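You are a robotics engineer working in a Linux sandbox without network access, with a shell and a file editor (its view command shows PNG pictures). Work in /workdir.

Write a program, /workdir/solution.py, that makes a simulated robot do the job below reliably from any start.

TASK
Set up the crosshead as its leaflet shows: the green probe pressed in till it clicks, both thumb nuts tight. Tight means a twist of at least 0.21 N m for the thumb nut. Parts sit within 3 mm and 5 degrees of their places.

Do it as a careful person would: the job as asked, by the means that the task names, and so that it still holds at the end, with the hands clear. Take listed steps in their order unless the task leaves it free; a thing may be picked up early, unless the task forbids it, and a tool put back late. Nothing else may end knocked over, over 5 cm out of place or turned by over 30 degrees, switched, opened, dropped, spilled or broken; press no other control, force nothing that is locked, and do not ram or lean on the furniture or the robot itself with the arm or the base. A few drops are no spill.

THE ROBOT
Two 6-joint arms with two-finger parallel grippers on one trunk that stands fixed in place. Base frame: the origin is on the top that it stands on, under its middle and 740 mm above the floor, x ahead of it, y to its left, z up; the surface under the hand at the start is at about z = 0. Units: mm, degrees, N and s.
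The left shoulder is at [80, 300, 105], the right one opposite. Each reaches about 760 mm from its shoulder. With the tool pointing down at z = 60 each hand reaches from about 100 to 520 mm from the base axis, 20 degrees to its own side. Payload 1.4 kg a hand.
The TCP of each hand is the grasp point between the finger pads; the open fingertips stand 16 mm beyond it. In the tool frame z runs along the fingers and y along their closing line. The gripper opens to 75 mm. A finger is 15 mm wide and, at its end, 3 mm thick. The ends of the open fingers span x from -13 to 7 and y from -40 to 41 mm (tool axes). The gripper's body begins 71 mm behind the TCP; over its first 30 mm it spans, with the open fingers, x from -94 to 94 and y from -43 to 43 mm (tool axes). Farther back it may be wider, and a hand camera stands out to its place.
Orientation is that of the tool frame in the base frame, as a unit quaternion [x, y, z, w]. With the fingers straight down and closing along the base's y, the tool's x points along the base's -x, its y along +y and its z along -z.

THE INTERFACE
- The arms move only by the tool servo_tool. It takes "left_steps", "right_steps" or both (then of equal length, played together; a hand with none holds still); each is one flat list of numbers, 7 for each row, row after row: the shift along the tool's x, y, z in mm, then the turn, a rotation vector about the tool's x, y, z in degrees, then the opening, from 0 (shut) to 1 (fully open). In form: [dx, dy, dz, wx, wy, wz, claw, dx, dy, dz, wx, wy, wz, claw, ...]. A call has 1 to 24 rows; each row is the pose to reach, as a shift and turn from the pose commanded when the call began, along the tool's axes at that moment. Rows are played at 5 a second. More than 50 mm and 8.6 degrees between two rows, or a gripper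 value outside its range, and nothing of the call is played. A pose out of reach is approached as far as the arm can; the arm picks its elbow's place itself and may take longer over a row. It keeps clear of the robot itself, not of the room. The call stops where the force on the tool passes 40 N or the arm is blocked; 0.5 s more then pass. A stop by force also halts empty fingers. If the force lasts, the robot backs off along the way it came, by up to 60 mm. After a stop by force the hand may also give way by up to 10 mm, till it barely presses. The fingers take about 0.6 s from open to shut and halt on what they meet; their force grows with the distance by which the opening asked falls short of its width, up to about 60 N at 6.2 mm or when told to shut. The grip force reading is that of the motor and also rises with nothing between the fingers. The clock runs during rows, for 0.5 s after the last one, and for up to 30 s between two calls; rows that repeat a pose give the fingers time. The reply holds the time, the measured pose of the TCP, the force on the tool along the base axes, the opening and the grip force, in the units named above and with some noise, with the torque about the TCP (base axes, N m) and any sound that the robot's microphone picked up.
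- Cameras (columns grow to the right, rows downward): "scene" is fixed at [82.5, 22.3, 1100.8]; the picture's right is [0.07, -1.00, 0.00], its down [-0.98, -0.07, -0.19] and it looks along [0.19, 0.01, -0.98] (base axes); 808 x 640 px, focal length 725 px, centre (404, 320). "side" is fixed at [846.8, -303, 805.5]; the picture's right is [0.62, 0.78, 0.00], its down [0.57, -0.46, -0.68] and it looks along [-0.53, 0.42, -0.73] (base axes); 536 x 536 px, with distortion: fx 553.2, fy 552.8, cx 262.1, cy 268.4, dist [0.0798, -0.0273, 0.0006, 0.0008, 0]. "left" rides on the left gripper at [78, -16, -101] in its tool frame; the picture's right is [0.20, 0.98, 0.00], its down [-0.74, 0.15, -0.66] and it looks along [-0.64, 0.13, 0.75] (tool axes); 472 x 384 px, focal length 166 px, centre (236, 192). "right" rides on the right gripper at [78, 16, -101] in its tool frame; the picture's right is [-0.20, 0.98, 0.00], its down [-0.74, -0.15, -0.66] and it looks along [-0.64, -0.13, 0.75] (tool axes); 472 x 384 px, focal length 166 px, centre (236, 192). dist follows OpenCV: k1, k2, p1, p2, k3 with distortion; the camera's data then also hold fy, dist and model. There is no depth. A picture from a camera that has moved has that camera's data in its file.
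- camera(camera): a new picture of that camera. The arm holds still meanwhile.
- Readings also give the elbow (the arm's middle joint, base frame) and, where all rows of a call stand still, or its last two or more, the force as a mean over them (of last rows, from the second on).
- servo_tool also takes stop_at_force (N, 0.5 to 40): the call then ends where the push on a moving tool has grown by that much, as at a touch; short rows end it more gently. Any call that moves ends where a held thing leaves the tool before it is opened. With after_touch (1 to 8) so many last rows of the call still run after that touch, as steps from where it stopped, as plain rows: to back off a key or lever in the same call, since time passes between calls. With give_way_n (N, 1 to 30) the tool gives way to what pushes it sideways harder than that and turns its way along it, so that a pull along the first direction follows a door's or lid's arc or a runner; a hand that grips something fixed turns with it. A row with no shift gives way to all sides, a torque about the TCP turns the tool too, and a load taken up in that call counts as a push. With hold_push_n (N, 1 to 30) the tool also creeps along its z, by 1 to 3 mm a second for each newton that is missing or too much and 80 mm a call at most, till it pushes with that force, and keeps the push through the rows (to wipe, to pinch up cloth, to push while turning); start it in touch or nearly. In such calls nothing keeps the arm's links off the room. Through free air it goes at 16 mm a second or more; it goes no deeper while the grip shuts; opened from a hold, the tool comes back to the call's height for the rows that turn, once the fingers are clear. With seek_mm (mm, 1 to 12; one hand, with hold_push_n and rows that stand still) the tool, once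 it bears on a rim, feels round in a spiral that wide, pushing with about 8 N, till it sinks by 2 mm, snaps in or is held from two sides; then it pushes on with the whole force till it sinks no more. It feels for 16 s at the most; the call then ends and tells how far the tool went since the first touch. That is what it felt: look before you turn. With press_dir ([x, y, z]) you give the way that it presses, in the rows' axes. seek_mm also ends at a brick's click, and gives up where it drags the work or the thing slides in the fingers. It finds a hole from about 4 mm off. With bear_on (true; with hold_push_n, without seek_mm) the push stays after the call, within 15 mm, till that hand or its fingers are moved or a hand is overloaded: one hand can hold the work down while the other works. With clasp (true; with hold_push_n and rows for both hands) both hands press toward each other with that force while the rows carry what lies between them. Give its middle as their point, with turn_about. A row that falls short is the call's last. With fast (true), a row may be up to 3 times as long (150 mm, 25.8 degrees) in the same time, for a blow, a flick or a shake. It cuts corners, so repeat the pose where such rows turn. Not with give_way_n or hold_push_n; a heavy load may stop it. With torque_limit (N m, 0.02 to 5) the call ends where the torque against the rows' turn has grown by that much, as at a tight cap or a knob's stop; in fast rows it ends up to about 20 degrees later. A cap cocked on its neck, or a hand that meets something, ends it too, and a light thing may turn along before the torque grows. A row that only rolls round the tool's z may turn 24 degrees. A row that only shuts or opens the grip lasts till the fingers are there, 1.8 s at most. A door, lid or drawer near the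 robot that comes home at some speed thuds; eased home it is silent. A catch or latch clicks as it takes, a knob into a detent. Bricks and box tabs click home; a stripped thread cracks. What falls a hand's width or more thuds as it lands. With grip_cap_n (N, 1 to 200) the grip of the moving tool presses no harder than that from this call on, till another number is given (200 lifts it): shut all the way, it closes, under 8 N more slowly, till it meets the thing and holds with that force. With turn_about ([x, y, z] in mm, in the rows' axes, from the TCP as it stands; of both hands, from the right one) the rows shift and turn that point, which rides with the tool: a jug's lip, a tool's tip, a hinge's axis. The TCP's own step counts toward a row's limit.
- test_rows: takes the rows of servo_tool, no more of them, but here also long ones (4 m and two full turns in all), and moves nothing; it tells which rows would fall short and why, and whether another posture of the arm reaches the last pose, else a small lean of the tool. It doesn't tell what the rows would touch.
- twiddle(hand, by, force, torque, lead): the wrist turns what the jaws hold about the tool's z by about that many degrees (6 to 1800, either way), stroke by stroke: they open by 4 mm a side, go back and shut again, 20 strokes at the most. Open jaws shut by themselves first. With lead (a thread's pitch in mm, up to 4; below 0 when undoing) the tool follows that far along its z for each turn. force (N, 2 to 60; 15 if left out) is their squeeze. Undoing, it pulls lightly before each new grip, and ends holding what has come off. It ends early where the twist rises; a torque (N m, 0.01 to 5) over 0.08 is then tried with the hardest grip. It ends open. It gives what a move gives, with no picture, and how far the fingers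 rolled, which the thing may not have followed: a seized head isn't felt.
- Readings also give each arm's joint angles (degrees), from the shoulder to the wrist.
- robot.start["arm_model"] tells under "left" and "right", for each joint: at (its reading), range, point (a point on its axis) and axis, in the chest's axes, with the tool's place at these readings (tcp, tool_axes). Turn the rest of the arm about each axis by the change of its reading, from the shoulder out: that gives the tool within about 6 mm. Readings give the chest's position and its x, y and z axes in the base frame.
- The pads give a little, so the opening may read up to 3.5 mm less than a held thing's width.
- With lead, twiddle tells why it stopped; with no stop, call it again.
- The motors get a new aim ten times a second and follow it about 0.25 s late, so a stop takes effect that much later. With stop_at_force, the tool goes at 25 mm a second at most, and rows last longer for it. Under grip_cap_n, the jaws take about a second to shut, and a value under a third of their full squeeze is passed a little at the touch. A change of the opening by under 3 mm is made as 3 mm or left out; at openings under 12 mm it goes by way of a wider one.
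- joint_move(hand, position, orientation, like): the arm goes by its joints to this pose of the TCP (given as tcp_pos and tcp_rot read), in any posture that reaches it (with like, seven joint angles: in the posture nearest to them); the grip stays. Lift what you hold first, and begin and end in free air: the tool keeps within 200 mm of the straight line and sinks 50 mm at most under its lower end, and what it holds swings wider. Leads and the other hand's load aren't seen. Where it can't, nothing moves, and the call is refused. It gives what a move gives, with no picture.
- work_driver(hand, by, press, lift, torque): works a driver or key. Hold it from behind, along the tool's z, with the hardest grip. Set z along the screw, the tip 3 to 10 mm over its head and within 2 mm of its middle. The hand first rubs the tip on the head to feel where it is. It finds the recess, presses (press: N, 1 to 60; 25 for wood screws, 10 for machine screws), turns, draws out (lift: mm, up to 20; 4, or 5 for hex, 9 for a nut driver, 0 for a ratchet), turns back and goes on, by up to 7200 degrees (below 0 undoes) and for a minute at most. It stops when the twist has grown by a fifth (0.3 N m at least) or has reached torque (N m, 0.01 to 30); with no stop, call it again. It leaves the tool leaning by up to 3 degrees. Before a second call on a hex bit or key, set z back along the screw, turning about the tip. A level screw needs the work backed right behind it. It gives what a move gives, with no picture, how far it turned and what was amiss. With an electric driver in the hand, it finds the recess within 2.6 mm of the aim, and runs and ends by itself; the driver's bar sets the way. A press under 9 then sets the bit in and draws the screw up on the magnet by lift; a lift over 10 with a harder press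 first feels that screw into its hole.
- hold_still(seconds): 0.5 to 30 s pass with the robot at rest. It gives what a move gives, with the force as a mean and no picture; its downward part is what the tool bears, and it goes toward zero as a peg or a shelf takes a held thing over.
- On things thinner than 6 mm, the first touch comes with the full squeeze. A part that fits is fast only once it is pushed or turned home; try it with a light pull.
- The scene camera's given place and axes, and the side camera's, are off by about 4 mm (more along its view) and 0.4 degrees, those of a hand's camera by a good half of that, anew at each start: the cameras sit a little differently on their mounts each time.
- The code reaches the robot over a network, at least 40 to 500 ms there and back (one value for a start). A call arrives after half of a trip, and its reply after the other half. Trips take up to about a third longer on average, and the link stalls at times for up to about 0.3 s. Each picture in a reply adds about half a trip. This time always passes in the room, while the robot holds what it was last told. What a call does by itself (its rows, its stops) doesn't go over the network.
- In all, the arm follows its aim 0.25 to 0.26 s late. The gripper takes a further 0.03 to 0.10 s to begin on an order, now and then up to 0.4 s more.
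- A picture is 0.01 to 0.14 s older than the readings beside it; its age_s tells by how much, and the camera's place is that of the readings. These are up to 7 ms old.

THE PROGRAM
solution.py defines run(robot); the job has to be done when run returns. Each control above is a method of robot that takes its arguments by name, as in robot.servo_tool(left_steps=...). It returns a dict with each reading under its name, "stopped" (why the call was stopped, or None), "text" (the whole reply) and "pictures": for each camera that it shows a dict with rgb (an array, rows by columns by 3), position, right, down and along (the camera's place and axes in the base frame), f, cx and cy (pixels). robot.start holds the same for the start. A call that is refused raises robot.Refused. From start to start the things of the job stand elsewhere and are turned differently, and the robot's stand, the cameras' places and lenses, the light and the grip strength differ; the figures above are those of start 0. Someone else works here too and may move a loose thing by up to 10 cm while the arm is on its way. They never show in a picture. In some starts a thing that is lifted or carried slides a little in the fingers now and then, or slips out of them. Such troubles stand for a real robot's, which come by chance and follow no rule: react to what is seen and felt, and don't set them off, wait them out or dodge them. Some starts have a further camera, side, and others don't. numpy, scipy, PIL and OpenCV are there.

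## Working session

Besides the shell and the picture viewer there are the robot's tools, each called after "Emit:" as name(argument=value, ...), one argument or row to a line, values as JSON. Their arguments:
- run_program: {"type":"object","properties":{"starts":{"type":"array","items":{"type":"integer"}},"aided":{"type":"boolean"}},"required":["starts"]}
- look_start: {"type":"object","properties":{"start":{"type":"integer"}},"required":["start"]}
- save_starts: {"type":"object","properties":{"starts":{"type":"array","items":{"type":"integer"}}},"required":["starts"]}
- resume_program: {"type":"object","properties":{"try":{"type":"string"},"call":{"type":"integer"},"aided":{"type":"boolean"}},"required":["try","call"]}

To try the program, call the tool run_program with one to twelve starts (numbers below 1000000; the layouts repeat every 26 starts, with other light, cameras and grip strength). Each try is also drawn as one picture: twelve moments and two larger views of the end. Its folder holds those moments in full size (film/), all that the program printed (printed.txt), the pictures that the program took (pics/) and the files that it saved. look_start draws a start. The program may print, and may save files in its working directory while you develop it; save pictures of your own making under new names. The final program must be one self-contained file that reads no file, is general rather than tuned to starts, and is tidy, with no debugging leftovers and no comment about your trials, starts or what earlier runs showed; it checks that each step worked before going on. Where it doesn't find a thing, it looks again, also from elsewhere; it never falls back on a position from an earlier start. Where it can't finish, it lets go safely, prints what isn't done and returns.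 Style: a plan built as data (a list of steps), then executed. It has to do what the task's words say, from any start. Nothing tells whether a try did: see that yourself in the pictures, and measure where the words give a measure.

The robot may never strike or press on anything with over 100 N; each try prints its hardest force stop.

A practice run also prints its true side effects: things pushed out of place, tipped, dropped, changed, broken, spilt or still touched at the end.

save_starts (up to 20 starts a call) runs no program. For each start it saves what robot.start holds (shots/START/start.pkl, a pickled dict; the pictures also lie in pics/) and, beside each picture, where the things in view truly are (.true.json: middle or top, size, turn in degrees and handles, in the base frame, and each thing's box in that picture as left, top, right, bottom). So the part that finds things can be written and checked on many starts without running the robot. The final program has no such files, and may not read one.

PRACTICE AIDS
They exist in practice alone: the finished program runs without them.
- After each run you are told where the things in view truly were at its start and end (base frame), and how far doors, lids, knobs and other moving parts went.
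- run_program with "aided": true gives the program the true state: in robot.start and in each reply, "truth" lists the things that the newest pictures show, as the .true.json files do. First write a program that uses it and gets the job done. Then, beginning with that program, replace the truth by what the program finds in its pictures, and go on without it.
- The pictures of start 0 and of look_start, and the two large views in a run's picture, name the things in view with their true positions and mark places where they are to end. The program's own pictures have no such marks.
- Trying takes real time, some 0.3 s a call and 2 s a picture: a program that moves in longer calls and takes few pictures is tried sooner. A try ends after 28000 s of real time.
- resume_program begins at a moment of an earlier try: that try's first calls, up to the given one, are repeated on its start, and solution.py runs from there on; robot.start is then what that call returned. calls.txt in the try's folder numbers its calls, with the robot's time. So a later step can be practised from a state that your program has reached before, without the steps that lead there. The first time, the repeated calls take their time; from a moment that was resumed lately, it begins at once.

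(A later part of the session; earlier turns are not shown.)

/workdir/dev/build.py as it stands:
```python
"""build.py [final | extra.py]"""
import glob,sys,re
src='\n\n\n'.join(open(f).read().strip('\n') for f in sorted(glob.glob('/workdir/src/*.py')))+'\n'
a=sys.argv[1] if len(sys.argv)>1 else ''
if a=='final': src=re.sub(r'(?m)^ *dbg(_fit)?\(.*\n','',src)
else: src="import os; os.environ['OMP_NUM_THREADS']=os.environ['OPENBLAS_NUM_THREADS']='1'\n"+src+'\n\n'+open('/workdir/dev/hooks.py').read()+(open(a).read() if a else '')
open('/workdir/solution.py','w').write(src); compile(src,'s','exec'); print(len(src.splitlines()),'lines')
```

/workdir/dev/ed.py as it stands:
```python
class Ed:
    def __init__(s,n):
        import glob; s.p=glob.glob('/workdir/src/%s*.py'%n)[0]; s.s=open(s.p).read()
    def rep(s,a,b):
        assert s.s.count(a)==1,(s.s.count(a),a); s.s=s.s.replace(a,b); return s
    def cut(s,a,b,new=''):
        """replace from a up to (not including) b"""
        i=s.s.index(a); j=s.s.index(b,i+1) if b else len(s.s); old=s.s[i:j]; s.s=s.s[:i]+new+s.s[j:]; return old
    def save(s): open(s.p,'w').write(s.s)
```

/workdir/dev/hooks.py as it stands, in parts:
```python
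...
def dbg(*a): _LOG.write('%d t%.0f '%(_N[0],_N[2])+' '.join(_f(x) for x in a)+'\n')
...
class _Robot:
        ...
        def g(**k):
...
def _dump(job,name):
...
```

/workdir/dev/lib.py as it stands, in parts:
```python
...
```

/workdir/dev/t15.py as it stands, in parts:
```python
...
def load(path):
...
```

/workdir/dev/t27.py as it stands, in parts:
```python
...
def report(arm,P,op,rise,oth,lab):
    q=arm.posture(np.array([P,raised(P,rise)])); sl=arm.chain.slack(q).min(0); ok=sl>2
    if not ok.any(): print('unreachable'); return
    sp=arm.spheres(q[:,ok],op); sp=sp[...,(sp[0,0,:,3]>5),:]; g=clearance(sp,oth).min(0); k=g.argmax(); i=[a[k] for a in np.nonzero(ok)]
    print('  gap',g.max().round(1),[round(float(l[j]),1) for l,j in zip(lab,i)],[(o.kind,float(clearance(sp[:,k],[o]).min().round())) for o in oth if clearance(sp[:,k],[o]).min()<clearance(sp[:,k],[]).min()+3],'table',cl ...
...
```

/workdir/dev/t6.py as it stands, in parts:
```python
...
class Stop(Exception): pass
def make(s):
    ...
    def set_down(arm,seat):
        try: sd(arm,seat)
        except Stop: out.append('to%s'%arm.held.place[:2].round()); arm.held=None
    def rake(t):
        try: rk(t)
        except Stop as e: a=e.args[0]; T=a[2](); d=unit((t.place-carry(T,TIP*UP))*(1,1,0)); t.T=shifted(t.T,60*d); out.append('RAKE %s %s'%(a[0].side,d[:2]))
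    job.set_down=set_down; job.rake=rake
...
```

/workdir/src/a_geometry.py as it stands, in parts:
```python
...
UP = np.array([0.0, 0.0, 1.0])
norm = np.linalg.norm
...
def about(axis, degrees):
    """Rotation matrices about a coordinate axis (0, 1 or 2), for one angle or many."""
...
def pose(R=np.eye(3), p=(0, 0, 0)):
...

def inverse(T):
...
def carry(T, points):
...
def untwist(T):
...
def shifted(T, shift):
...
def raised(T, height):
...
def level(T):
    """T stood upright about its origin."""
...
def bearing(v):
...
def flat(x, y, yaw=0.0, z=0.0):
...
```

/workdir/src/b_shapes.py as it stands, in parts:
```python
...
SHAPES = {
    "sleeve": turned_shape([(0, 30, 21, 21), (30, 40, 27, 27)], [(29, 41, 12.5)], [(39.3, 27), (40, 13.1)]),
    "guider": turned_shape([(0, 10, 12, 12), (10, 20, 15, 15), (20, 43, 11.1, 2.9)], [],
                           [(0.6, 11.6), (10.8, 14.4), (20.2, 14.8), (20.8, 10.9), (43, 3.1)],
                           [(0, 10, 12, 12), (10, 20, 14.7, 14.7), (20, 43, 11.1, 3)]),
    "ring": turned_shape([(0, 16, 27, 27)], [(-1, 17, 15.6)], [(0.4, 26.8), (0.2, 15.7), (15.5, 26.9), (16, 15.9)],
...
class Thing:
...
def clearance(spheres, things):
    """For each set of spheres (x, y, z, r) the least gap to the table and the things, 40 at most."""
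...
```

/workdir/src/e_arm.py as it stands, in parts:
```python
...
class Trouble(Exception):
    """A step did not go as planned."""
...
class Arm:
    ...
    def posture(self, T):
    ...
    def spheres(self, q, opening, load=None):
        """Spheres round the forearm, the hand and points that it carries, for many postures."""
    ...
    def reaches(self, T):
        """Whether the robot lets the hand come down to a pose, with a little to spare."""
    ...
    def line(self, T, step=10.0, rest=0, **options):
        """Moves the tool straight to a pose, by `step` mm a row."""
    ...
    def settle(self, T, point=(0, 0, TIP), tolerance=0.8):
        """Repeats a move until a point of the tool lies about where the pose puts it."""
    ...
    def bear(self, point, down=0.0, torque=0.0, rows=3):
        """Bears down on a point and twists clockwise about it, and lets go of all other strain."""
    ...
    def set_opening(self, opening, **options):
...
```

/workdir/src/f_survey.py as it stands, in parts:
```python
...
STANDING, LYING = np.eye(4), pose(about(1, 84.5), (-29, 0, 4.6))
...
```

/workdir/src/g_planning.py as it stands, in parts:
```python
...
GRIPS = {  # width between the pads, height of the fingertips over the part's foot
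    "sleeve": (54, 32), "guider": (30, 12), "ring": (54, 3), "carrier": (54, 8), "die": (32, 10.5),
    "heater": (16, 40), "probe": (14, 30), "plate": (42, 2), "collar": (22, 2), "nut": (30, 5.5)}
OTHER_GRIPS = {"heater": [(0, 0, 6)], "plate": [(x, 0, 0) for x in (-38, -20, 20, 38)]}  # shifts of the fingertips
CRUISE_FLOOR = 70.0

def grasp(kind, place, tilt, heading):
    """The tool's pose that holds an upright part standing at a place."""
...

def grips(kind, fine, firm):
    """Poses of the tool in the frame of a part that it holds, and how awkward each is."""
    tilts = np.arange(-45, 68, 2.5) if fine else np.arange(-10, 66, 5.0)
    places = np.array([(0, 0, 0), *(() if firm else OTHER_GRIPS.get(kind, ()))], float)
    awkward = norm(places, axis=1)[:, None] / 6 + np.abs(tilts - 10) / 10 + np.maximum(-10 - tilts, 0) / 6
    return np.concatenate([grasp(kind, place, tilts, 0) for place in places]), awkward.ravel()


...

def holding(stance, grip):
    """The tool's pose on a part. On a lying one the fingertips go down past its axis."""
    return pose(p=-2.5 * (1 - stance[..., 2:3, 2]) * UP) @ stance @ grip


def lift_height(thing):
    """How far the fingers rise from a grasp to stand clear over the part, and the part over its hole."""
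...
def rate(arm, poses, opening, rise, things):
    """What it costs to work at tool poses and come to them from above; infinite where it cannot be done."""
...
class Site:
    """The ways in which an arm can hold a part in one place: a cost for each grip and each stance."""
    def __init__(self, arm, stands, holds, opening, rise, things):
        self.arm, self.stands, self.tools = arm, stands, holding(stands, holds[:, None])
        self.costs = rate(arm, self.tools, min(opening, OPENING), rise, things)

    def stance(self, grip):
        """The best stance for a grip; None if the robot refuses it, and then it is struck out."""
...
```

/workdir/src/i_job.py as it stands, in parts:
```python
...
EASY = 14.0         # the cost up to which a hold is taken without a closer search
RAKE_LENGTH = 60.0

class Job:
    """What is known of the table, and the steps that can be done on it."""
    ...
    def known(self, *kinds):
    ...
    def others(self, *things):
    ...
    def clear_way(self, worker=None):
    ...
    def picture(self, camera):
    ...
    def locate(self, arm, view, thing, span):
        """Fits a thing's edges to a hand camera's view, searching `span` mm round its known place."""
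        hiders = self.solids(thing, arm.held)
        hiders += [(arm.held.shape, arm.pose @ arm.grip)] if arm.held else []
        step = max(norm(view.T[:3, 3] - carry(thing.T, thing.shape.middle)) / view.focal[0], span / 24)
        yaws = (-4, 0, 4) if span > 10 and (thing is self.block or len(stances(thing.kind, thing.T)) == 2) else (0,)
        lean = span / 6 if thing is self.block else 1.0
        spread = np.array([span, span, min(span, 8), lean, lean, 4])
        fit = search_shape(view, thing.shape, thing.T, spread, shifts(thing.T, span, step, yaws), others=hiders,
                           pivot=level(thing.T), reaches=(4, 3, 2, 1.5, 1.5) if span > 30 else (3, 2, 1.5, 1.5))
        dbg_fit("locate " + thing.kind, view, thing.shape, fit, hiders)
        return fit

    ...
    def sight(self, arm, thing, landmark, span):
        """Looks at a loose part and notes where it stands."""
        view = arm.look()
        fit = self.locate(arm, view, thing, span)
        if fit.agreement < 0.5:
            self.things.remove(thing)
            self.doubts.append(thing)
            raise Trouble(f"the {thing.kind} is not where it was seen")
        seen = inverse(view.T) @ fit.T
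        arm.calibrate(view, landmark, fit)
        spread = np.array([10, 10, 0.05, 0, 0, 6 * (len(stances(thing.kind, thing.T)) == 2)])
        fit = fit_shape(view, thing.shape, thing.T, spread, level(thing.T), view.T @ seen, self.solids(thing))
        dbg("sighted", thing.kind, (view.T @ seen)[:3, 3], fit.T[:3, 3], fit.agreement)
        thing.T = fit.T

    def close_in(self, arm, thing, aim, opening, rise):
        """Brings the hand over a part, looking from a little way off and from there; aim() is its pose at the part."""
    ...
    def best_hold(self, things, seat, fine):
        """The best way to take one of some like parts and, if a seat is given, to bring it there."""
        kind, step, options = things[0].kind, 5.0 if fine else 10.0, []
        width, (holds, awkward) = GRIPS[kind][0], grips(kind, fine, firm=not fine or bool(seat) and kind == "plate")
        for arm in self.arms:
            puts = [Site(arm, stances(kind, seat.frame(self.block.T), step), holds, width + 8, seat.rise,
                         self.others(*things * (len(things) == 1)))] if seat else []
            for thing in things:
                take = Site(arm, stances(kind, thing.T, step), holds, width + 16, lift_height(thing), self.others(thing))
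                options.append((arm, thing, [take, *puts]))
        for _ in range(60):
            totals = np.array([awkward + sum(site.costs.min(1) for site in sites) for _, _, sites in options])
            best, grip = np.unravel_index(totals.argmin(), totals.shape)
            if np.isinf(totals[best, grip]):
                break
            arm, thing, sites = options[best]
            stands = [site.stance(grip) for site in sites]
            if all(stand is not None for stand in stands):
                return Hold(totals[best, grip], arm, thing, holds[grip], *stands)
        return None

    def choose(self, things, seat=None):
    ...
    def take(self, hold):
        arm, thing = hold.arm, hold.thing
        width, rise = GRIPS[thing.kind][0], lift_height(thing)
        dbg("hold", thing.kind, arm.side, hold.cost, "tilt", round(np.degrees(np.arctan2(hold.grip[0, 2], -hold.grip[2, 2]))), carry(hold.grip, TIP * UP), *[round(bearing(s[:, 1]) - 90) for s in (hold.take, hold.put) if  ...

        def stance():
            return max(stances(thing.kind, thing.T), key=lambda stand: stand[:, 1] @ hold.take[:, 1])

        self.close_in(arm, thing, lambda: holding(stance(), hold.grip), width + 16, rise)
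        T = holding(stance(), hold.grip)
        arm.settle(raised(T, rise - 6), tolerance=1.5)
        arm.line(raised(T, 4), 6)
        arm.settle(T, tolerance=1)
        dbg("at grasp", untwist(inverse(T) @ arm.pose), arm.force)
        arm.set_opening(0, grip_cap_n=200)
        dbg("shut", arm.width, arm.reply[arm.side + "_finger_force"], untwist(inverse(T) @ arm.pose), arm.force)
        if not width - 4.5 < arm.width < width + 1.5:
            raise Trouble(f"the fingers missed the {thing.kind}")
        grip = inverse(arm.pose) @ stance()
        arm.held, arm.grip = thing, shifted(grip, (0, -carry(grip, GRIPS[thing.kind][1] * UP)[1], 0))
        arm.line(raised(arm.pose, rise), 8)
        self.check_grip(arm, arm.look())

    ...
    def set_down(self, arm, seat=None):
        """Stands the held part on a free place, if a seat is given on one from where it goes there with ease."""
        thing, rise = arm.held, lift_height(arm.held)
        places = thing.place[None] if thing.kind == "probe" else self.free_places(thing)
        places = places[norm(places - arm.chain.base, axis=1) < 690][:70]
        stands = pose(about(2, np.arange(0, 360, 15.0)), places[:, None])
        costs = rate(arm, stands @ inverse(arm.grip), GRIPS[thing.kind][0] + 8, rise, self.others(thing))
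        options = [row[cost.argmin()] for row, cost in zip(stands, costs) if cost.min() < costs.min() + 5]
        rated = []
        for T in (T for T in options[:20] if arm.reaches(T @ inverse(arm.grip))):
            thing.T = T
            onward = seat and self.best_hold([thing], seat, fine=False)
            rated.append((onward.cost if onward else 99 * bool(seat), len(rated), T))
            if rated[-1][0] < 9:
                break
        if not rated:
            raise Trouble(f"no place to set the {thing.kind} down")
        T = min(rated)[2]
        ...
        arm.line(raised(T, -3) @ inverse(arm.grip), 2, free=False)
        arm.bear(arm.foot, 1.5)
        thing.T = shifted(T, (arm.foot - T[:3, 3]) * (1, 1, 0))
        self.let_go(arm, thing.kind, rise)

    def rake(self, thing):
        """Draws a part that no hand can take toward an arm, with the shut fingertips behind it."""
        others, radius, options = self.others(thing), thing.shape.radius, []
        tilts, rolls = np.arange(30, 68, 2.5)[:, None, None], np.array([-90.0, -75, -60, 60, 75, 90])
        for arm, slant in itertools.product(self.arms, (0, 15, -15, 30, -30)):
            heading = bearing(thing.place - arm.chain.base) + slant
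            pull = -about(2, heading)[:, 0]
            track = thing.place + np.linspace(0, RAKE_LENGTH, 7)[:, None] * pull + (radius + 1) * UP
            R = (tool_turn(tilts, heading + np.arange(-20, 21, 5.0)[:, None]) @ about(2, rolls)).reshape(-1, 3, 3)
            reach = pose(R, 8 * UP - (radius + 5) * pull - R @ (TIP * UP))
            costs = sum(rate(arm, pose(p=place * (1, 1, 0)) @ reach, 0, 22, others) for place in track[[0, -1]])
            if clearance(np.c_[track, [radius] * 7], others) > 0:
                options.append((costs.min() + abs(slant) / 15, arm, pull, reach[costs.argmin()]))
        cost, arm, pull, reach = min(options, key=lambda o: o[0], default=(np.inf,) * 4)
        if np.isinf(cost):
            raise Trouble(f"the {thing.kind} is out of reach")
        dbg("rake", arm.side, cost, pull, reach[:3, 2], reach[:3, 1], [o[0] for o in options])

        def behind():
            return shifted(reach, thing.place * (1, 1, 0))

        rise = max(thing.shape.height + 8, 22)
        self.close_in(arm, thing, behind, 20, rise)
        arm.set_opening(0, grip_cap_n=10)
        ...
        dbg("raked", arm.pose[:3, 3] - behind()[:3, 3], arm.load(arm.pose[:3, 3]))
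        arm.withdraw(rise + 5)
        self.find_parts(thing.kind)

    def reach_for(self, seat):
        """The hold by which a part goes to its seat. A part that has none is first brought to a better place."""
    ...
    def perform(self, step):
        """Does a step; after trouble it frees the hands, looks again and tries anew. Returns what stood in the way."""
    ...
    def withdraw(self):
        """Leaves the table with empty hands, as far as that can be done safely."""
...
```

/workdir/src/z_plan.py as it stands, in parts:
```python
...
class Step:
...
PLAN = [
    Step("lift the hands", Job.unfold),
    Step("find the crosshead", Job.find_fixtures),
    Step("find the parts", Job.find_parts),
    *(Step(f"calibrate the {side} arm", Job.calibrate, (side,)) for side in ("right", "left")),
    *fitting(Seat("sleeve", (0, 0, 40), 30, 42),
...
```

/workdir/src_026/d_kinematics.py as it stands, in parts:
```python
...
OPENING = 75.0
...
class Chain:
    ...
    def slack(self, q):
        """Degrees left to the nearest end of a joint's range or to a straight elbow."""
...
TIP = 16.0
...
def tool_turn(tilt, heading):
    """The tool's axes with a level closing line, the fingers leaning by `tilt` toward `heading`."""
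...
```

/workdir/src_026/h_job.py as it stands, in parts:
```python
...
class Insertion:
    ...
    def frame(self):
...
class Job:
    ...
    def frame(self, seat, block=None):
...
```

```bash
cd /workdir/dev; cat > /tmp/e.py <<'EOF'
from ed import Ed
e=Ed('g_')
e.cut('def grips(','def holding(','''def lying(T):
    return T[2, 2] < 0.7


def grips(kind, fine, loose, flat_out):
    """Poses of the tool in the frame of a part that it holds, and how awkward each is.

    A part that is only to be moved may be held off its middle, and from any side if it lies flat.
    """
    tilts = np.arange(-130, 131, 5.0) if flat_out else np.arange(-45, 68, 2.5) if fine else np.arange(-10, 66, 5.0)
    places = np.array([(0, 0, 0), *(OTHER_GRIPS.get(kind, ()) if loose else ())], float)
    awkward = np.abs(tilts - 10) / 10 + np.maximum(-10 - tilts, 0) / 6
    awkward = norm(places, axis=1)[:, None] / 6 + np.minimum(awkward, 5 if flat_out else 99)
    return np.concatenate([grasp(kind, place, tilts, 0) for place in places]), awkward.ravel()


def is_round(thing):
    """Whether a thing, as it rests, looks alike from all sides."""
    return not thing.shape.boxes and not lying(thing.T)


def stances(thing, step, banks=(0,)):
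    """The part's frame, turned in each way in which the fingers can close on it; a bank tips it as they do."""
    if not is_round(thing):
        return thing.T @ pose(about(2, np.array([0.0, 180.0])))
    R = (about(2, np.arange(0, 360, step)) @ about(0, np.array(banks, float)[:, None])).reshape(-1, 3, 3)
    waist = (GRIPS[thing.kind][1] + 8) * UP
    return pose(R, thing.place + waist - R @ waist)


''')
e.rep('''        self.costs = rate(arm, self.tools, min(opening, OPENING), rise, things)
''','''        self.costs = rate(arm, self.tools, min(opening, OPENING), rise, things)
        self.costs += 10 * (np.abs(stands[:, 2, 1]) > 0.1)
''')
e.save()
e=Ed('i_')
e.rep("yaws = (-4, 0, 4) if span > 10 and (thing is self.block or len(stances(thing.kind, thing.T)) == 2) else (0,)","yaws = (-4, 0, 4) if span > 10 and not is_round(thing) else (0,)")
e.rep("6 * (len(stances(thing.kind, thing.T)) == 2)])","0 if is_round(thing) else 6])")
e.cut("        kind, step, options = things[0].kind","        for _ in range(60):",'''        kind, step, options = things[0].kind, 5.0 if fine else 10.0, []
        loose, flat_out = fine and not (seat and kind == "plate"), not seat and any(lying(t.T) for t in things)
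        width, (holds, awkward) = GRIPS[kind][0], grips(kind, fine, loose, flat_out)
        banks = (0, 20, -20) if fine and not seat and kind == "heater" else (0,)
        for arm in self.arms:
            puts = [Site(arm, stances(Thing(kind, SHAPES[kind], seat.frame(self.block.T)), step), holds, width + 8,
                         seat.rise, self.others(*things * (len(things) == 1)))] if seat else []
            for thing in things:
                take = Site(arm, stances(thing, step, banks), holds, width + 16, lift_height(thing), self.others(thing))
                options.append((arm, thing, [take, *puts]))
''')
e.cut("        def stance():","        arm.settle(raised(T, rise - 6), tolerance=1.5)\n        arm.line(raised(T, 4), 6)",'''        stance = inverse(thing.T) @ hold.take
        self.close_in(arm, thing, lambda: holding(thing.T @ stance, hold.grip), width + 16, rise)
        T = holding(thing.T @ stance, hold.grip)
''')
e.rep("grip = inverse(arm.pose) @ stance()","grip = inverse(arm.pose) @ thing.T @ stance")
e.rep('''for s in (hold.take, hold.put) if s is not None])

''','''for s in (hold.take, hold.put) if s is not None], "bank", hold.take[2, 1])
''')
e.cut("        stands = pose(about(2, np.arange(0, 360, 15.0)), places[:, None])","            thing.T = T\n            onward",'''        rests = np.array([STANDING, *((LYING, LYING @ flat(0, 0, 180)) if thing.kind == "heater" else ())])
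        stands = pose(about(2, np.arange(0, 360, 20.0))[:, None], places[:, None, None]) @ rests
        costs = rate(arm, stands @ inverse(arm.grip), GRIPS[thing.kind][0] + 8, rise, self.others(thing))
        options, rated = stands[costs < costs.min() + 4], []
        for T in (T for T in options[::len(options) // 30 + 1] if arm.reaches(T @ inverse(arm.grip))):
''')
e.rep("        arm.bear(arm.foot, 1.5)\n","        arm.bear(carry(arm.pose, TIP * UP) * (1, 1, 0), 1.5)\n")
e.cut("        others, radius, options = self.others(thing)","        rise = max(thing.shape.height + 8, 22)",'''        others, radius, options = self.others(thing), thing.shape.radius, []
        tilts, rolls = np.arange(35, 68, 2.5)[:, None, None], np.array([-90.0, -75, -60, 60, 75, 90])
        for arm, slant in itertools.product(self.arms, (0, 15, -15, 30, -30)):
            heading = bearing(thing.place - arm.chain.base) + slant
            pull = -about(2, heading)[:, 0]
            R = (tool_turn(tilts, heading + np.arange(-25, 26, 5.0)[:, None]) @ about(2, rolls)).reshape(-1, 3, 3)
            track = thing.place * (1, 1, 0) + np.linspace(0, RAKE_LENGTH, 3)[:, None] * pull
            tools = pose(R, (track - (radius + 5) * pull + 8 * UP)[:, None] - R @ (TIP * UP))
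            costs, apart = rate(arm, tools, 0, 22, others), 3 - np.einsum("aij,bij->ab", R, R)
            way = [costs[0].argmin()]
            for row in costs[1:]:
                way.append((row + 60 * apart[way[-1]] + np.where(apart[way[-1]] > 0.1, np.inf, 0)).argmin())
            if clearance(np.c_[track + (radius + 1) * UP, [radius] * 3], others) > 0:
                options.append((costs[range(3), way].sum() + abs(slant) / 10, arm, inverse(thing.T) @ tools[range(3), way]))
        cost, arm, way = min(options, key=lambda o: o[0], default=(np.inf,) * 3)
        if np.isinf(cost):
            raise Trouble(f"the {thing.kind} is out of reach")
        dbg("rake", arm.side, cost, *(thing.T @ way)[:, :3, 2], (thing.T @ way)[0, :3, 1], [o[0] for o in options])
''')
e.cut("        self.close_in(arm, thing, behind, 20, rise)","        arm.withdraw(rise + 5)",'''        self.close_in(arm, thing, lambda: thing.T @ way[0], 20, rise)
        arm.set_opening(0, grip_cap_n=10)
        arm.settle(raised(thing.T @ way[0], rise - 6), tolerance=1.5)
        for T in thing.T @ way:
            arm.line(T, 3, free=False)
            dbg("raking", untwist(inverse(T) @ arm.pose), arm.load(arm.pose[:3, 3]))
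''')
e.rep("RAKE_LENGTH = 60.0","RAKE_LENGTH = 50.0")
e.save()
EOF
python /tmp/e.py 2>&1 || PYTHONPATH=. python /tmp/e.py; cat fake.py; sed -i 's/T=a\[2\](); d=unit((t.place-carry(T,TIP\*UP))\*(1,1,0)); t.T=shifted(t.T,60\*d)/T=a[2](); d=unit((t.place-carry(T,TIP*UP))*(1,1,0)); t.T=shifted(t.T,40*d)/; s/arm.held.place\[:2\].round()); arm.held=None/arm.held.place.round()); arm.held=None/' t6.py; cd ..; python dev/build.py; cd dev; (python t6.py 6 12 13 & python t6.py 14 18 19; wait)
```

```text
Traceback (most recent call last):
  File "/tmp/e.py", line 1, in <module>
    from ed import Ed
ModuleNotFoundError: No module named 'ed'
from lib import *
from calstudy import NAME
from t19 import alltruth
def world(s):
    """things from truth (leaflet from picture)"""
    S=start(s); tr=truth(s)
    pr=[t for t in tr if t['name']=='heat probe']
    pr=pr[0]; yaw=pr['yaw']+90; B=flat(*pr['centre'][:2],yaw)@flat(-145,130)
    things=[Thing('block',BLOCK,B,True),Thing('rack',RACK,B@flat(145,-218),True),Thing('post',POST,np.eye(4)),Thing('base',ARM_BASE,flat(60,300)),Thing('base',ARM_BASE,flat(60,-300))]
    for t in alltruth(s):
        k=NAME.get(t['name'])
        if k: things.append(Thing(k,SHAPES[k],flat(*t['centre'][:2],t['yaw'],22 if k=='probe' else 0)))
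        if k=='heater' and t['tilt']>45:
            P=S['pictures']['scene']; v=View(P,camera_pose(P)); things[-1].T=spot(v,colour_maps(v),LOOKS[-1],1)[0][1]; print('lying',t['centre'],things[-1].T[:3,2:].T)
    fn=f'/workdir/tmp/leaf{s}.pkl'
    lf=[t for t in alltruth(s) if 'leaflet' in t['name']]
    if lf: pickle.dump(flat(*lf[0]['centre'][:2],lf[0]['yaw']+90)@flat(-96.5,0)@LEANING,open(fn,'wb'))
    if not os.path.exists(fn):
        P=S['pictures']['scene']; v=View(P,camera_pose(P)); c=[T for sc,T in spot(v,colour_maps(v),LEAFLET_LOOK,30) if abs((bearing(T[:,0])-yaw+180)%360-180)<5]
        pickle.dump(c[0] if c else B@flat(275,0)@LEANING,open(fn,'wb'))
    things.append(Thing('leaflet',LEAFLET,pickle.load(open(fn,'rb'))))
    class R: start=S
    return things,[Arm(R,h) for h in('left','right')]
1958 lines
6 21s !!the nut is out of reach r5/160 !!Seat(kind='nut', place=(0, -42, 140), entry=10, rise=22, rest=7)
14 24s RELAY heaterR60(19) to[250. -30.   0.] RELAY plateR-13*(23) to[220.   0.   0.] nut:R32(13) r5/160 r5/160
12 15s RELAY plateL3*(16) to[160. 540.   0.] l0/160 l0/160
lying [114.0, -136.0, 7.0] [[   0.03   -0.99    0.1 ]
 [ 105.42 -120.63    4.6 ]]
18 20s RELAY heaterL125(5) to[133. -40.   5.] nut:R-10(12) r5/160 r0/160
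13 22s sle:L15(12) RELAY heaterL65(14) to[220. -90.   0.] pla:L48(14) l15/130 l25/110
19 23s nut:L45(13) RAKE right [-0.89 -0.46] l0/160 l0/160
```

```bash
cd /workdir/dev; cat > t28.py <<'EOF'
from t6 import *
job=make(6); thing=max(job.loose('nut'),key=lambda t:min(norm(t.place-a.chain.base) for a in job.arms)); print(thing.place)
others,radius=job.others(thing),15
tilts, rolls = np.arange(35, 68, 2.5)[:, None, None], np.array([-90.0, -75, -60, 60, 75, 90])
for arm in job.arms:
  for slant in (0,15,-15,30,-30,45):
    heading = bearing(thing.place - arm.chain.base) + slant
    pull = -about(2, heading)[:, 0]
    R = (tool_turn(tilts, heading + np.arange(-45, 46, 5.0)[:, None]) @ about(2, rolls)).reshape(-1, 3, 3)
    track = thing.place * (1, 1, 0) + np.linspace(0, 50, 6)[:, None] * pull
    tools = pose(R, (track - (radius + 5) * pull + 8 * UP)[:, None] - R @ (TIP * UP))
    c=rate(arm,tools,0,22,others); c2=rate(arm,tools,0,22,[])
    print(arm.side,slant,c.min(1),c2.min(1),clearance(np.c_[track + (radius + 1) * UP, [radius] * 6], others))
EOF
python t28.py; ls ../shots/6/pics
```

```text
[ 759. -179.    0.]
left 0 [inf inf inf inf inf inf] [inf inf inf inf inf inf] -19.46918050342589
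left 15 [inf inf inf inf inf inf] [inf inf inf inf inf inf] -14.77484132173305
left -15 [inf inf inf inf inf inf] [inf inf inf inf inf inf] -20.851342976434296
left 30 [inf inf inf inf inf inf] [inf inf inf inf inf inf] -13.74352492279155
left -30 [inf inf inf inf inf inf] [inf inf inf inf inf inf] -18.827136652354113
left 45 [inf inf inf inf inf inf] [inf inf inf inf inf inf] -3.715645898082281
right 0 [ 7.47  9.13 10.63  8.62  9.44  9.84] [2.91 2.56 2.33 2.18 2.06 1.96] -4.312774133569832
right 15 [ 9.86 10.59 10.63  8.99  7.57  6.91] [2.88 2.55 2.33 2.18 2.06 1.96] 1.0
right -15 [ 8.33  9.26 10.63 10.1    inf   inf] [2.88 2.55 2.33 2.18 2.07 1.98] -14.133478986312753
right 30 [11.06 10.59 10.63  8.19  8.3  11.02] [2.8  2.52 2.33 2.19 2.08 1.98] 1.0
right -30 [ 9.    8.76 10.63   inf   inf   inf] [2.8  2.52 2.33 2.2  2.1  2.  ] -15.087297214592866
right 45 [  inf 10.45 10.63   inf   inf 14.92] [2.75 2.54 2.38 2.27 2.17 2.1 ] 1.0
000_left.json
000_left.png
000_left.true.json
000_right.json
000_right.png
000_right.true.json
000_scene.json
000_scene.png
000_scene.true.json
000_side.json
000_side.png
000_side.true.json
```

View /workdir/shots/6/pics/000_scene.png

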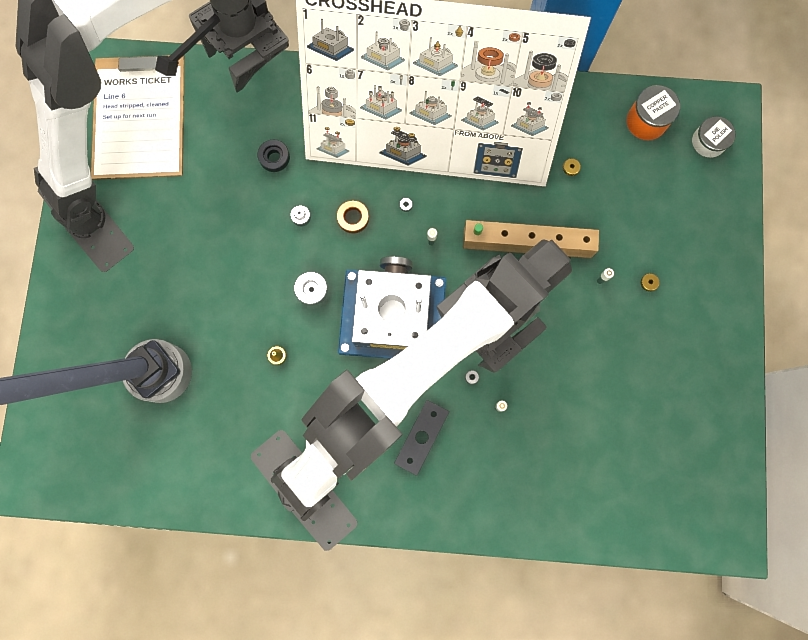

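```bash
cd /workdir/dev; cat > /tmp/e.py <<'EOF'
from ed import Ed
e=Ed('i_')
e.cut("            way = [costs[0].argmin()]","        cost, arm, way = min(options",'''            before, after = costs[[0, 2], None] + np.where(apart < 0.1, 60 * apart, np.inf)
            totals = before.min(1) + costs[1] + after.min(1)
            middle = totals.argmin()
            way = tools[range(3), (before[middle].argmin(), middle, after[middle].argmin())]
            if clearance(np.c_[track + (radius + 1) * UP, [radius] * 3], others) > 0:
                options.append((totals[middle] + abs(slant) / 10, arm, inverse(thing.T) @ way))
''')
e.save()
EOF
PYTHONPATH=. python /tmp/e.py; cd ..; python dev/build.py; cd dev; (python t6.py 6 & python t6.py 19; wait)
cat > e4.py <<'EOF'
def devrun(robot):
    job=Job(robot)
    for step in PLAN[:5]:
        if job.perform(step): return
    far=lambda t: min(norm((t.place-a.chain.base)[:2]) for a in job.arms)
    done=set()
    for step in PLAN:
        if step.action is not Job.fit or step.arguments[0].kind not in ('heater','plate','nut'): continue
        seat=step.arguments[0]
        if seat.kind in done: continue
        done.add(seat.kind)
        for t in job.loose(seat.kind):
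            h=job.choose([t],seat)
            dbg('PART',t.kind,t.place,h and h.cost)
            if h and h.cost<21: continue
            rest=[o for o in job.loose(seat.kind) if o is not t]
            for o in rest: o.fixed=True
            _dump(job,'hard')
            def act(job,seat):
                hold=job.reach_for(seat); job.take(hold); job.set_down(hold.arm)
            dbg('RESULT',job.perform_(Step('x',act,(seat,))))
            for o in rest: o.fixed=False
    job.clear_way(); job.picture('scene')
Job.perform_=_perform
EOF
cd ..; python dev/build.py dev/e4.py
```

```text
1959 lines
6 18s !!the nut is out of reach r5/160 !!Seat(kind='nut', place=(0, -42, 140), entry=10, rise=22, rest=7)
19 24s nut:L45(13) RAKE right [-0.89 -0.46] l0/160 l0/160
1983 lines
```

```bash
cd /workdir/dev; sed -i 's/np.arange(-45, 46, 5.0)/np.arange(-25, 26, 5.0)/' t28.py; python t28.py | grep right; cat >> t28.py <<'EOF'
arm=job.arms[1]
for slant in (15,30):
    heading = bearing(thing.place - arm.chain.base) + slant
    pull = -about(2, heading)[:, 0]; H=np.arange(-45, 46, 5.0)
    R = (tool_turn(tilts, heading + H[:, None]) @ about(2, rolls)); sh=R.shape[:3]; R=R.reshape(-1, 3, 3)
    track = thing.place * (1, 1, 0) + np.linspace(0, 50, 6)[:, None] * pull
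    tools = pose(R, (track - (radius + 5) * pull + 8 * UP)[:, None] - R @ (TIP * UP))
    c=rate(arm,tools,0,22,others)
    for row in c:
        print(slant,[(float(tilts.ravel()[i]),float(H[j]),float(rolls[k])) for i,j,k in zip(*np.unravel_index(np.argsort(row)[:min(6,np.isfinite(row).sum())],sh))],np.isfinite(row).sum())
EOF
python t28.py | tail -12
```

```text
right 0 [ 7.47  9.13 10.63  8.62  9.44  9.84] [2.91 2.56 2.33 2.18 2.06 1.96] -4.312774133569832
right 15 [ 9.86 10.59 10.63  8.99 10.17 12.67] [2.88 2.55 2.33 2.18 2.06 1.96] 1.0
right -15 [ 8.33  9.26 10.63 10.1    inf   inf] [2.88 2.55 2.33 2.18 2.07 1.98] -14.133478986312753
right 30 [11.06 10.59 11.62   inf   inf 11.02] [3.1  2.79 2.53 2.36 2.23 2.13] 1.0
right -30 [ inf 11.2  inf  inf  inf  inf] [2.8  2.52 2.33 2.2  2.1  2.02] -15.087297214592866
right 45 [  inf 13.68   inf   inf   inf   inf] [3.19 3.02 2.88 2.75 2.65 2.58] 1.0
15 [(65.0, -5.0, 60.0), (65.0, 0.0, 60.0), (62.5, -5.0, 60.0)] 3
15 [(60.0, -5.0, 60.0), (57.5, -5.0, 60.0), (57.5, -10.0, 60.0), (60.0, 0.0, 60.0)] 4
15 [(55.0, -15.0, 60.0), (52.5, -15.0, 60.0), (55.0, -10.0, 60.0)] 3
15 [(50.0, -20.0, 60.0), (50.0, -25.0, 60.0), (52.5, -25.0, 60.0), (47.5, -25.0, 60.0), (45.0, -25.0, 75.0)] 5
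15 [(47.5, -30.0, 60.0), (45.0, -30.0, 60.0), (47.5, -25.0, 60.0), (50.0, -30.0, 60.0), (45.0, -25.0, 60.0), (42.5, -30.0, 75.0)] 6
15 [(45.0, -35.0, 60.0), (47.5, -35.0, 60.0), (45.0, -30.0, 60.0), (42.5, -30.0, 60.0), (37.5, 0.0, -90.0), (37.5, 5.0, -90.0)] 8
30 [(65.0, -15.0, 60.0), (62.5, -15.0, 60.0)] 2
30 [(60.0, -20.0, 60.0), (60.0, -15.0, 60.0), (57.5, -20.0, 60.0), (62.5, -10.0, 60.0)] 4
30 [(55.0, -30.0, 60.0), (52.5, -30.0, 60.0), (55.0, -25.0, 60.0)] 3
30 [(50.0, -40.0, 60.0), (50.0, -35.0, 60.0)] 2
30 [(47.5, -45.0, 60.0), (47.5, -40.0, 60.0)] 2
30 [(40.0, -25.0, -90.0), (45.0, -45.0, 60.0)] 2
```

```bash
cd /workdir/dev; cat > /tmp/e.py <<'EOF'
from ed import Ed
e=Ed('i_')
e.rep("RAKE_LENGTH = 50.0","RAKE_LENGTH = 36.0")
e.rep("np.arange(-25, 26, 5.0)","np.arange(-30, 31, 5.0)")
e.save()
EOF
PYTHONPATH=. python /tmp/e.py; sed -i 's/40\*d/26*d/' t6.py; cd ..; python dev/build.py; cd dev; (python t6.py 6 & python t6.py 19; wait); cd ..; python dev/build.py dev/e4.py
```

```text
1959 lines
19 45s nut:L45(13) RAKE right [-0.89 -0.46] RAKE right [-0.89 -0.46] l0/160 l0/160
6 60s RAKE right [-0.91 -0.42] RAKE right [-0.99 -0.16] RAKE right [-0.99 -0.16] RAKE right [-0.99 -0.16] !!the nut is out of reach r5/160 !!Seat(kind='nut', place=(0, -42, 140), entry=10, rise=22, rest=7)
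1983 lines
```

```bash
cd /workdir/dev; cat > t29.py <<'EOF'
from t6 import *
job=make(6); thing=max(job.loose('nut'),key=lambda t:min(norm(t.place-a.chain.base) for a in job.arms)); print(thing.place)
oth=job.known('leaflet','rack','block'); arm=job.arms[1]
for o in oth: print(o.kind,o.place,bearing(o.T[:,0]))
print(carry(oth[2].T,[(0,-210,0),(0,210,0),(0,-210,297)]),carry(oth[1].T,[(20,108,46),(-20,108,46),(20,-108,46)]))
def report(P,op,rise,lab):
    q=arm.posture(np.array([P,raised(P,rise)])); sl=arm.chain.slack(q).min(0); ok=sl>2
    if not ok.any(): print('unreachable'); return
    sp=arm.spheres(q[:,ok],op); sp=sp[...,(sp[0,0,:,3]>4),:]; g=clearance(sp,oth).min(0); k=g.argmax(); i=[a[k] for a in np.nonzero(ok)]
    print('  gap',g.max().round(1),[round(float(l[j]),1) for l,j in zip(lab,i)],[(o.kind,float(clearance(sp[:,k],[o]).min().round())) for o in oth],'table',clearance(sp[:,k],[]).min().round(),'slack',sl[tuple(i)].round(1))
TL=np.arange(20,76,2.5); H=np.arange(-40,90,2.5)
for d in [(0,0),(-24,-11),(-50,-15),(-76,-19),(0,-20),(0,-40),(-20,-30),(-20,-50),(-40,-40),(-40,-60),(-60,-60)]:
    for b in (0,10,-10):
        p=thing.place+(*d,0); S=pose(about(2,H)@about(0,b),p+10*UP)@flat(0,0,0,-10)
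        print(d,b,round(norm((p-arm.chain.base)[:2])),end=''); report(S@grasp('nut',0*UP,TL,0)[:,None],42,22,(TL,H))
EOF
python t29.py
```

```text
[ 759. -179.    0.]
block [ 353.55 -176.61    0.  ] 45.0
rack [ 610.23 -228.23    0.  ] 45.0
leaflet [562.54 -27.38   0.  ] 42.0
[[ 703.06 -183.44    0.  ]
 [ 422.03  128.68    0.  ]
 [ 832.79  -66.62  240.28]] [[ 548.   -137.72   46.  ]
 [ 519.72 -166.     46.  ]
 [ 700.74 -290.45   46.  ]]
(0, 0) 0 709  gap -15.3 [57.5, 2.5] [('block', -15.0), ('rack', -15.0), ('leaflet', -15.0)] table -15.0 slack 6.1
(0, 0) 10 709  gap -9.8 [55.0, 0.0] [('block', -7.0), ('rack', -7.0), ('leaflet', -10.0)] table -7.0 slack 3.9
(0, 0) -10 709  gap -18.1 [57.5, 7.5] [('block', -18.0), ('rack', -18.0), ('leaflet', -18.0)] table -18.0 slack 6.2
(-24, -11) 0 684  gap -9.1 [52.5, -12.5] [('block', -3.0), ('rack', -3.0), ('leaflet', -9.0)] table -3.0 slack 3.2
(-24, -11) 10 684  gap -6.5 [50.0, -10.0] [('block', 5.0), ('rack', -4.0), ('leaflet', -7.0)] table 5.0 slack 6.2
(-24, -11) -10 684  gap -11.2 [52.5, -5.0] [('block', -6.0), ('rack', -10.0), ('leaflet', -11.0)] table -6.0 slack 2.1
(-50, -15) 0 658  gap -2.0 [50.0, 42.5] [('block', 3.0), ('rack', -2.0), ('leaflet', 3.0)] table 3.0 slack 2.7
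(-50, -15) 10 658  gap -0.9 [45.0, -22.5] [('block', 9.0), ('rack', -1.0), ('leaflet', -1.0)] table 9.0 slack 6.0
(-50, -15) -10 658  gap -0.3 [50.0, 52.5] [('block', -0.0), ('rack', -0.0), ('leaflet', -0.0)] table -0.0 slack 6.4
(-76, -19) 0 631  gap -1.2 [40.0, 32.5] [('block', 14.0), ('rack', -1.0), ('leaflet', 14.0)] table 14.0 slack 3.1
(-76, -19) 10 631  gap -7.3 [37.5, -25.0] [('block', 10.0), ('rack', -7.0), ('leaflet', 10.0)] table 10.0 slack 4.5
(-76, -19) -10 631  gap 5.6 [37.5, 35.0] [('block', 10.0), ('rack', 6.0), ('leaflet', 10.0)] table 10.0 slack 6.4
(0, -20) 0 706  gap -11.3 [55.0, 0.0] [('block', -9.0), ('rack', -11.0), ('leaflet', -9.0)] table -9.0 slack 2.2
(0, -20) 10 706  gap -6.6 [55.0, -5.0] [('block', -7.0), ('rack', -7.0), ('leaflet', -7.0)] table -7.0 slack 5.4
(0, -20) -10 706  gap -18.1 [57.5, 0.0] [('block', -18.0), ('rack', -18.0), ('leaflet', -18.0)] table -18.0 slack 5.3
(0, -40) 0 704  gap -15.3 [57.5, -12.5] [('block', -15.0), ('rack', -15.0), ('leaflet', -15.0)] table -15.0 slack 4.4
(0, -40) 10 704  gap -6.6 [55.0, -15.0] [('block', -7.0), ('rack', -7.0), ('leaflet', -7.0)] table -7.0 slack 5.0
(0, -40) -10 704  gap -18.1 [57.5, -7.5] [('block', -18.0), ('rack', -18.0), ('leaflet', -18.0)] table -18.0 slack 2.4
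(-20, -30) 0 685  gap -6.0 [52.5, -12.5] [('block', -3.0), ('rack', -6.0), ('leaflet', -3.0)] table -3.0 slack 3.7
(-20, -30) 10 685  gap 2.4 [50.0, -17.5] [('block', 5.0), ('rack', 2.0), ('leaflet', 2.0)] table 5.0 slack 4.1
(-20, -30) -10 685  gap -11.9 [52.5, 42.5] [('block', -6.0), ('rack', -12.0), ('leaflet', -6.0)] table -6.0 slack 3.0
(-20, -50) 0 683  gap -8.2 [52.5, 27.5] [('block', -3.0), ('rack', -8.0), ('leaflet', -3.0)] table -3.0 slack 4.1
(-20, -50) 10 683  gap -2.0 [52.5, -30.0] [('block', -1.0), ('rack', -2.0), ('leaflet', -1.0)] table -1.0 slack 3.6
(-20, -50) -10 683  gap -3.1 [50.0, 35.0] [('block', -0.0), ('rack', -3.0), ('leaflet', -0.0)] table -0.0 slack 3.6
(-40, -40) 0 664  gap -3.2 [52.5, -27.5] [('block', -3.0), ('rack', -3.0), ('leaflet', -3.0)] table -3.0 slack 2.9
(-40, -40) 10 664  gap -1.4 [52.5, -40.0] [('block', -1.0), ('rack', -1.0), ('leaflet', -1.0)] table -1.0 slack 2.8
(-40, -40) -10 664  gap 3.2 [45.0, 37.5] [('block', 9.0), ('rack', 3.0), ('leaflet', 9.0)] table 9.0 slack 3.3
(-40, -60) 0 662  gap -9.9 [50.0, 35.0] [('block', 3.0), ('rack', -10.0), ('leaflet', 3.0)] table 3.0 slack 3.9
(-40, -60) 10 662  gap -9.2 [55.0, 35.0] [('block', -7.0), ('rack', -9.0), ('leaflet', -7.0)] table -7.0 slack 4.2
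(-40, -60) -10 662  gap -4.4 [45.0, 32.5] [('block', 9.0), ('rack', -4.0), ('leaflet', 9.0)] table 9.0 slack 5.7
(-60, -60) 0 642  gap -11.7 [42.5, 27.5] [('block', 14.0), ('rack', -12.0), ('leaflet', 14.0)] table 14.0 slack 3.9
(-60, -60) 10 642  gap -15.6 [40.0, -30.0] [('block', 10.0), ('rack', -16.0), ('leaflet', 10.0)] table 10.0 slack 3.1
(-60, -60) -10 642  gap -8.0 [40.0, 32.5] [('block', 10.0), ('rack', -8.0), ('leaflet', 10.0)] table 10.0 slack 6.0
```

```bash
cd /workdir/dev; cat > /tmp/e.py <<'EOF'
from ed import Ed
e=Ed('i_')
e.rep('banks = (0, 20, -20) if fine and not seat and kind == "heater" else (0,)','banks = (0, 10, -10, 20, -20) if fine and not seat and kind != "probe" else (0,)')
e.save()
e=Ed('g_')
e.rep("self.costs += 10 * (np.abs(stands[:, 2, 1]) > 0.1)","self.costs += 30 * np.abs(stands[:, 2, 1])")
e.save()
EOF
PYTHONPATH=. python /tmp/e.py;  cd ..; python dev/build.py; cd dev; (python t6.py 6 13 & python t6.py 19 14; wait); cd ..; python dev/build.py dev/e4.py
```

```text
1959 lines
19 25s nut:L45(13) RAKE right [-0.89 -0.46] RELAY nutR50(17) !!no place to set the nut down l0/160 !!Seat(kind='nut', place=(0, -42, 140), entry=10, rise=22, rest=7)
6 40s RAKE right [-0.91 -0.42] RAKE right [-0.99 -0.16] RAKE right [-0.99 -0.16] RELAY nutR40(18) to[ 250. -300.    0.] r5/160 r5/160
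14 23s RELAY heaterR60(19) to[250. -30.   0.] RELAY plateR-13*(23) to[220.   0.   0.] nut:R32(13) r5/160 r5/160
13 16s sle:L15(12) RELAY heaterL65(14) to[220. -90.   0.] pla:L48(14) l15/130 l25/110
1983 lines
```

```bash
cd /workdir/dev; cat > /tmp/e.py <<'EOF'
from ed import Ed
e=Ed('i_')
e.rep('banks = (0, 10, -10, 20, -20) if fine','banks = BANKS if fine')
e.cut("        rests = np.array([STANDING","        options, rated = stands",'''        rests = [flat(0, 0, yaw) @ rest for yaw in range(0, 360, 20) for rest in (STANDING, LYING)[:1 + (thing.kind == "heater")]]
        for banks in (BANKS[:1], BANKS):
            ways = np.concatenate([stances(Thing(thing.kind, thing.shape, rest), 360, banks) for rest in rests])
            stands = pose(p=places[:, None]) @ ways
            costs = rate(arm, stands @ inverse(arm.grip), GRIPS[thing.kind][0] + 8, rise, self.others(thing))
            costs += 30 * np.abs(ways[:, 2, 1])
            if np.isfinite(costs.min()):
                break
''')
e.rep("            thing.T = T\n            onward","            thing.T = at_rest(T)\n            onward")
e.rep("thing.T = shifted(T, (arm.foot - T[:3, 3]) * (1, 1, 0))","thing.T = at_rest(shifted(T, (arm.foot - T[:3, 3]) * (1, 1, 0)))")
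e.save()
e=Ed('g_')
e.rep("R = (about(2, np.arange(0, 360, step)) @","R = (thing.T[:3, :3] @ about(2, np.arange(0, 360, step)) @")
e.rep("CRUISE_FLOOR = 70.0","BANKS = (0, 10, -10, 20, -20)  # tilts of the closing line, for parts that level fingers cannot get at\nCRUISE_FLOOR = 70.0")
e.rep("def grips(",'''def at_rest(T):
    """How a part stands once it is let go in a stance."""
    return T if lying(T) else level(T)


def grips(''')
e.save()
EOF
PYTHONPATH=. python /tmp/e.py;  cd ..; python dev/build.py; cd dev; (python t6.py 6 13 18 & python t6.py 19 14 12; wait); cd ..; python dev/build.py dev/e4.py
```

```text
1970 lines
19 38s nut:L45(13) RAKE right [-0.89 -0.46] RELAY nutR50(17) to[158. 182.   0.] l0/160 l0/160
6 50s RAKE right [-0.91 -0.42] RAKE right [-0.99 -0.16] RAKE right [-0.99 -0.16] RELAY nutR40(18) to[ 250. -300.    0.] r5/160 r5/160
14 29s RELAY heaterR60(20) to[250. -30.   0.] RELAY plateR-13*(23) to[220.   0.   0.] RELAY nutR28(13) to[ 250. -300.    0.] r5/160 r5/160
13 22s sle:L15(12) RELAY heaterL65(14) to[220. -90.   0.] pla:L48(14) l15/130 l25/110
12 14s RELAY plateL3*(16) to[160. 540.   0.] l0/160 l0/160
lying [114.0, -136.0, 7.0] [[   0.03   -0.99    0.1 ]
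 [ 105.42 -120.63    4.6 ]]
18 15s RELAY heaterL125(5) to[133. -40.   5.] nut:R-10(13) r5/160 r0/160
1994 lines
```

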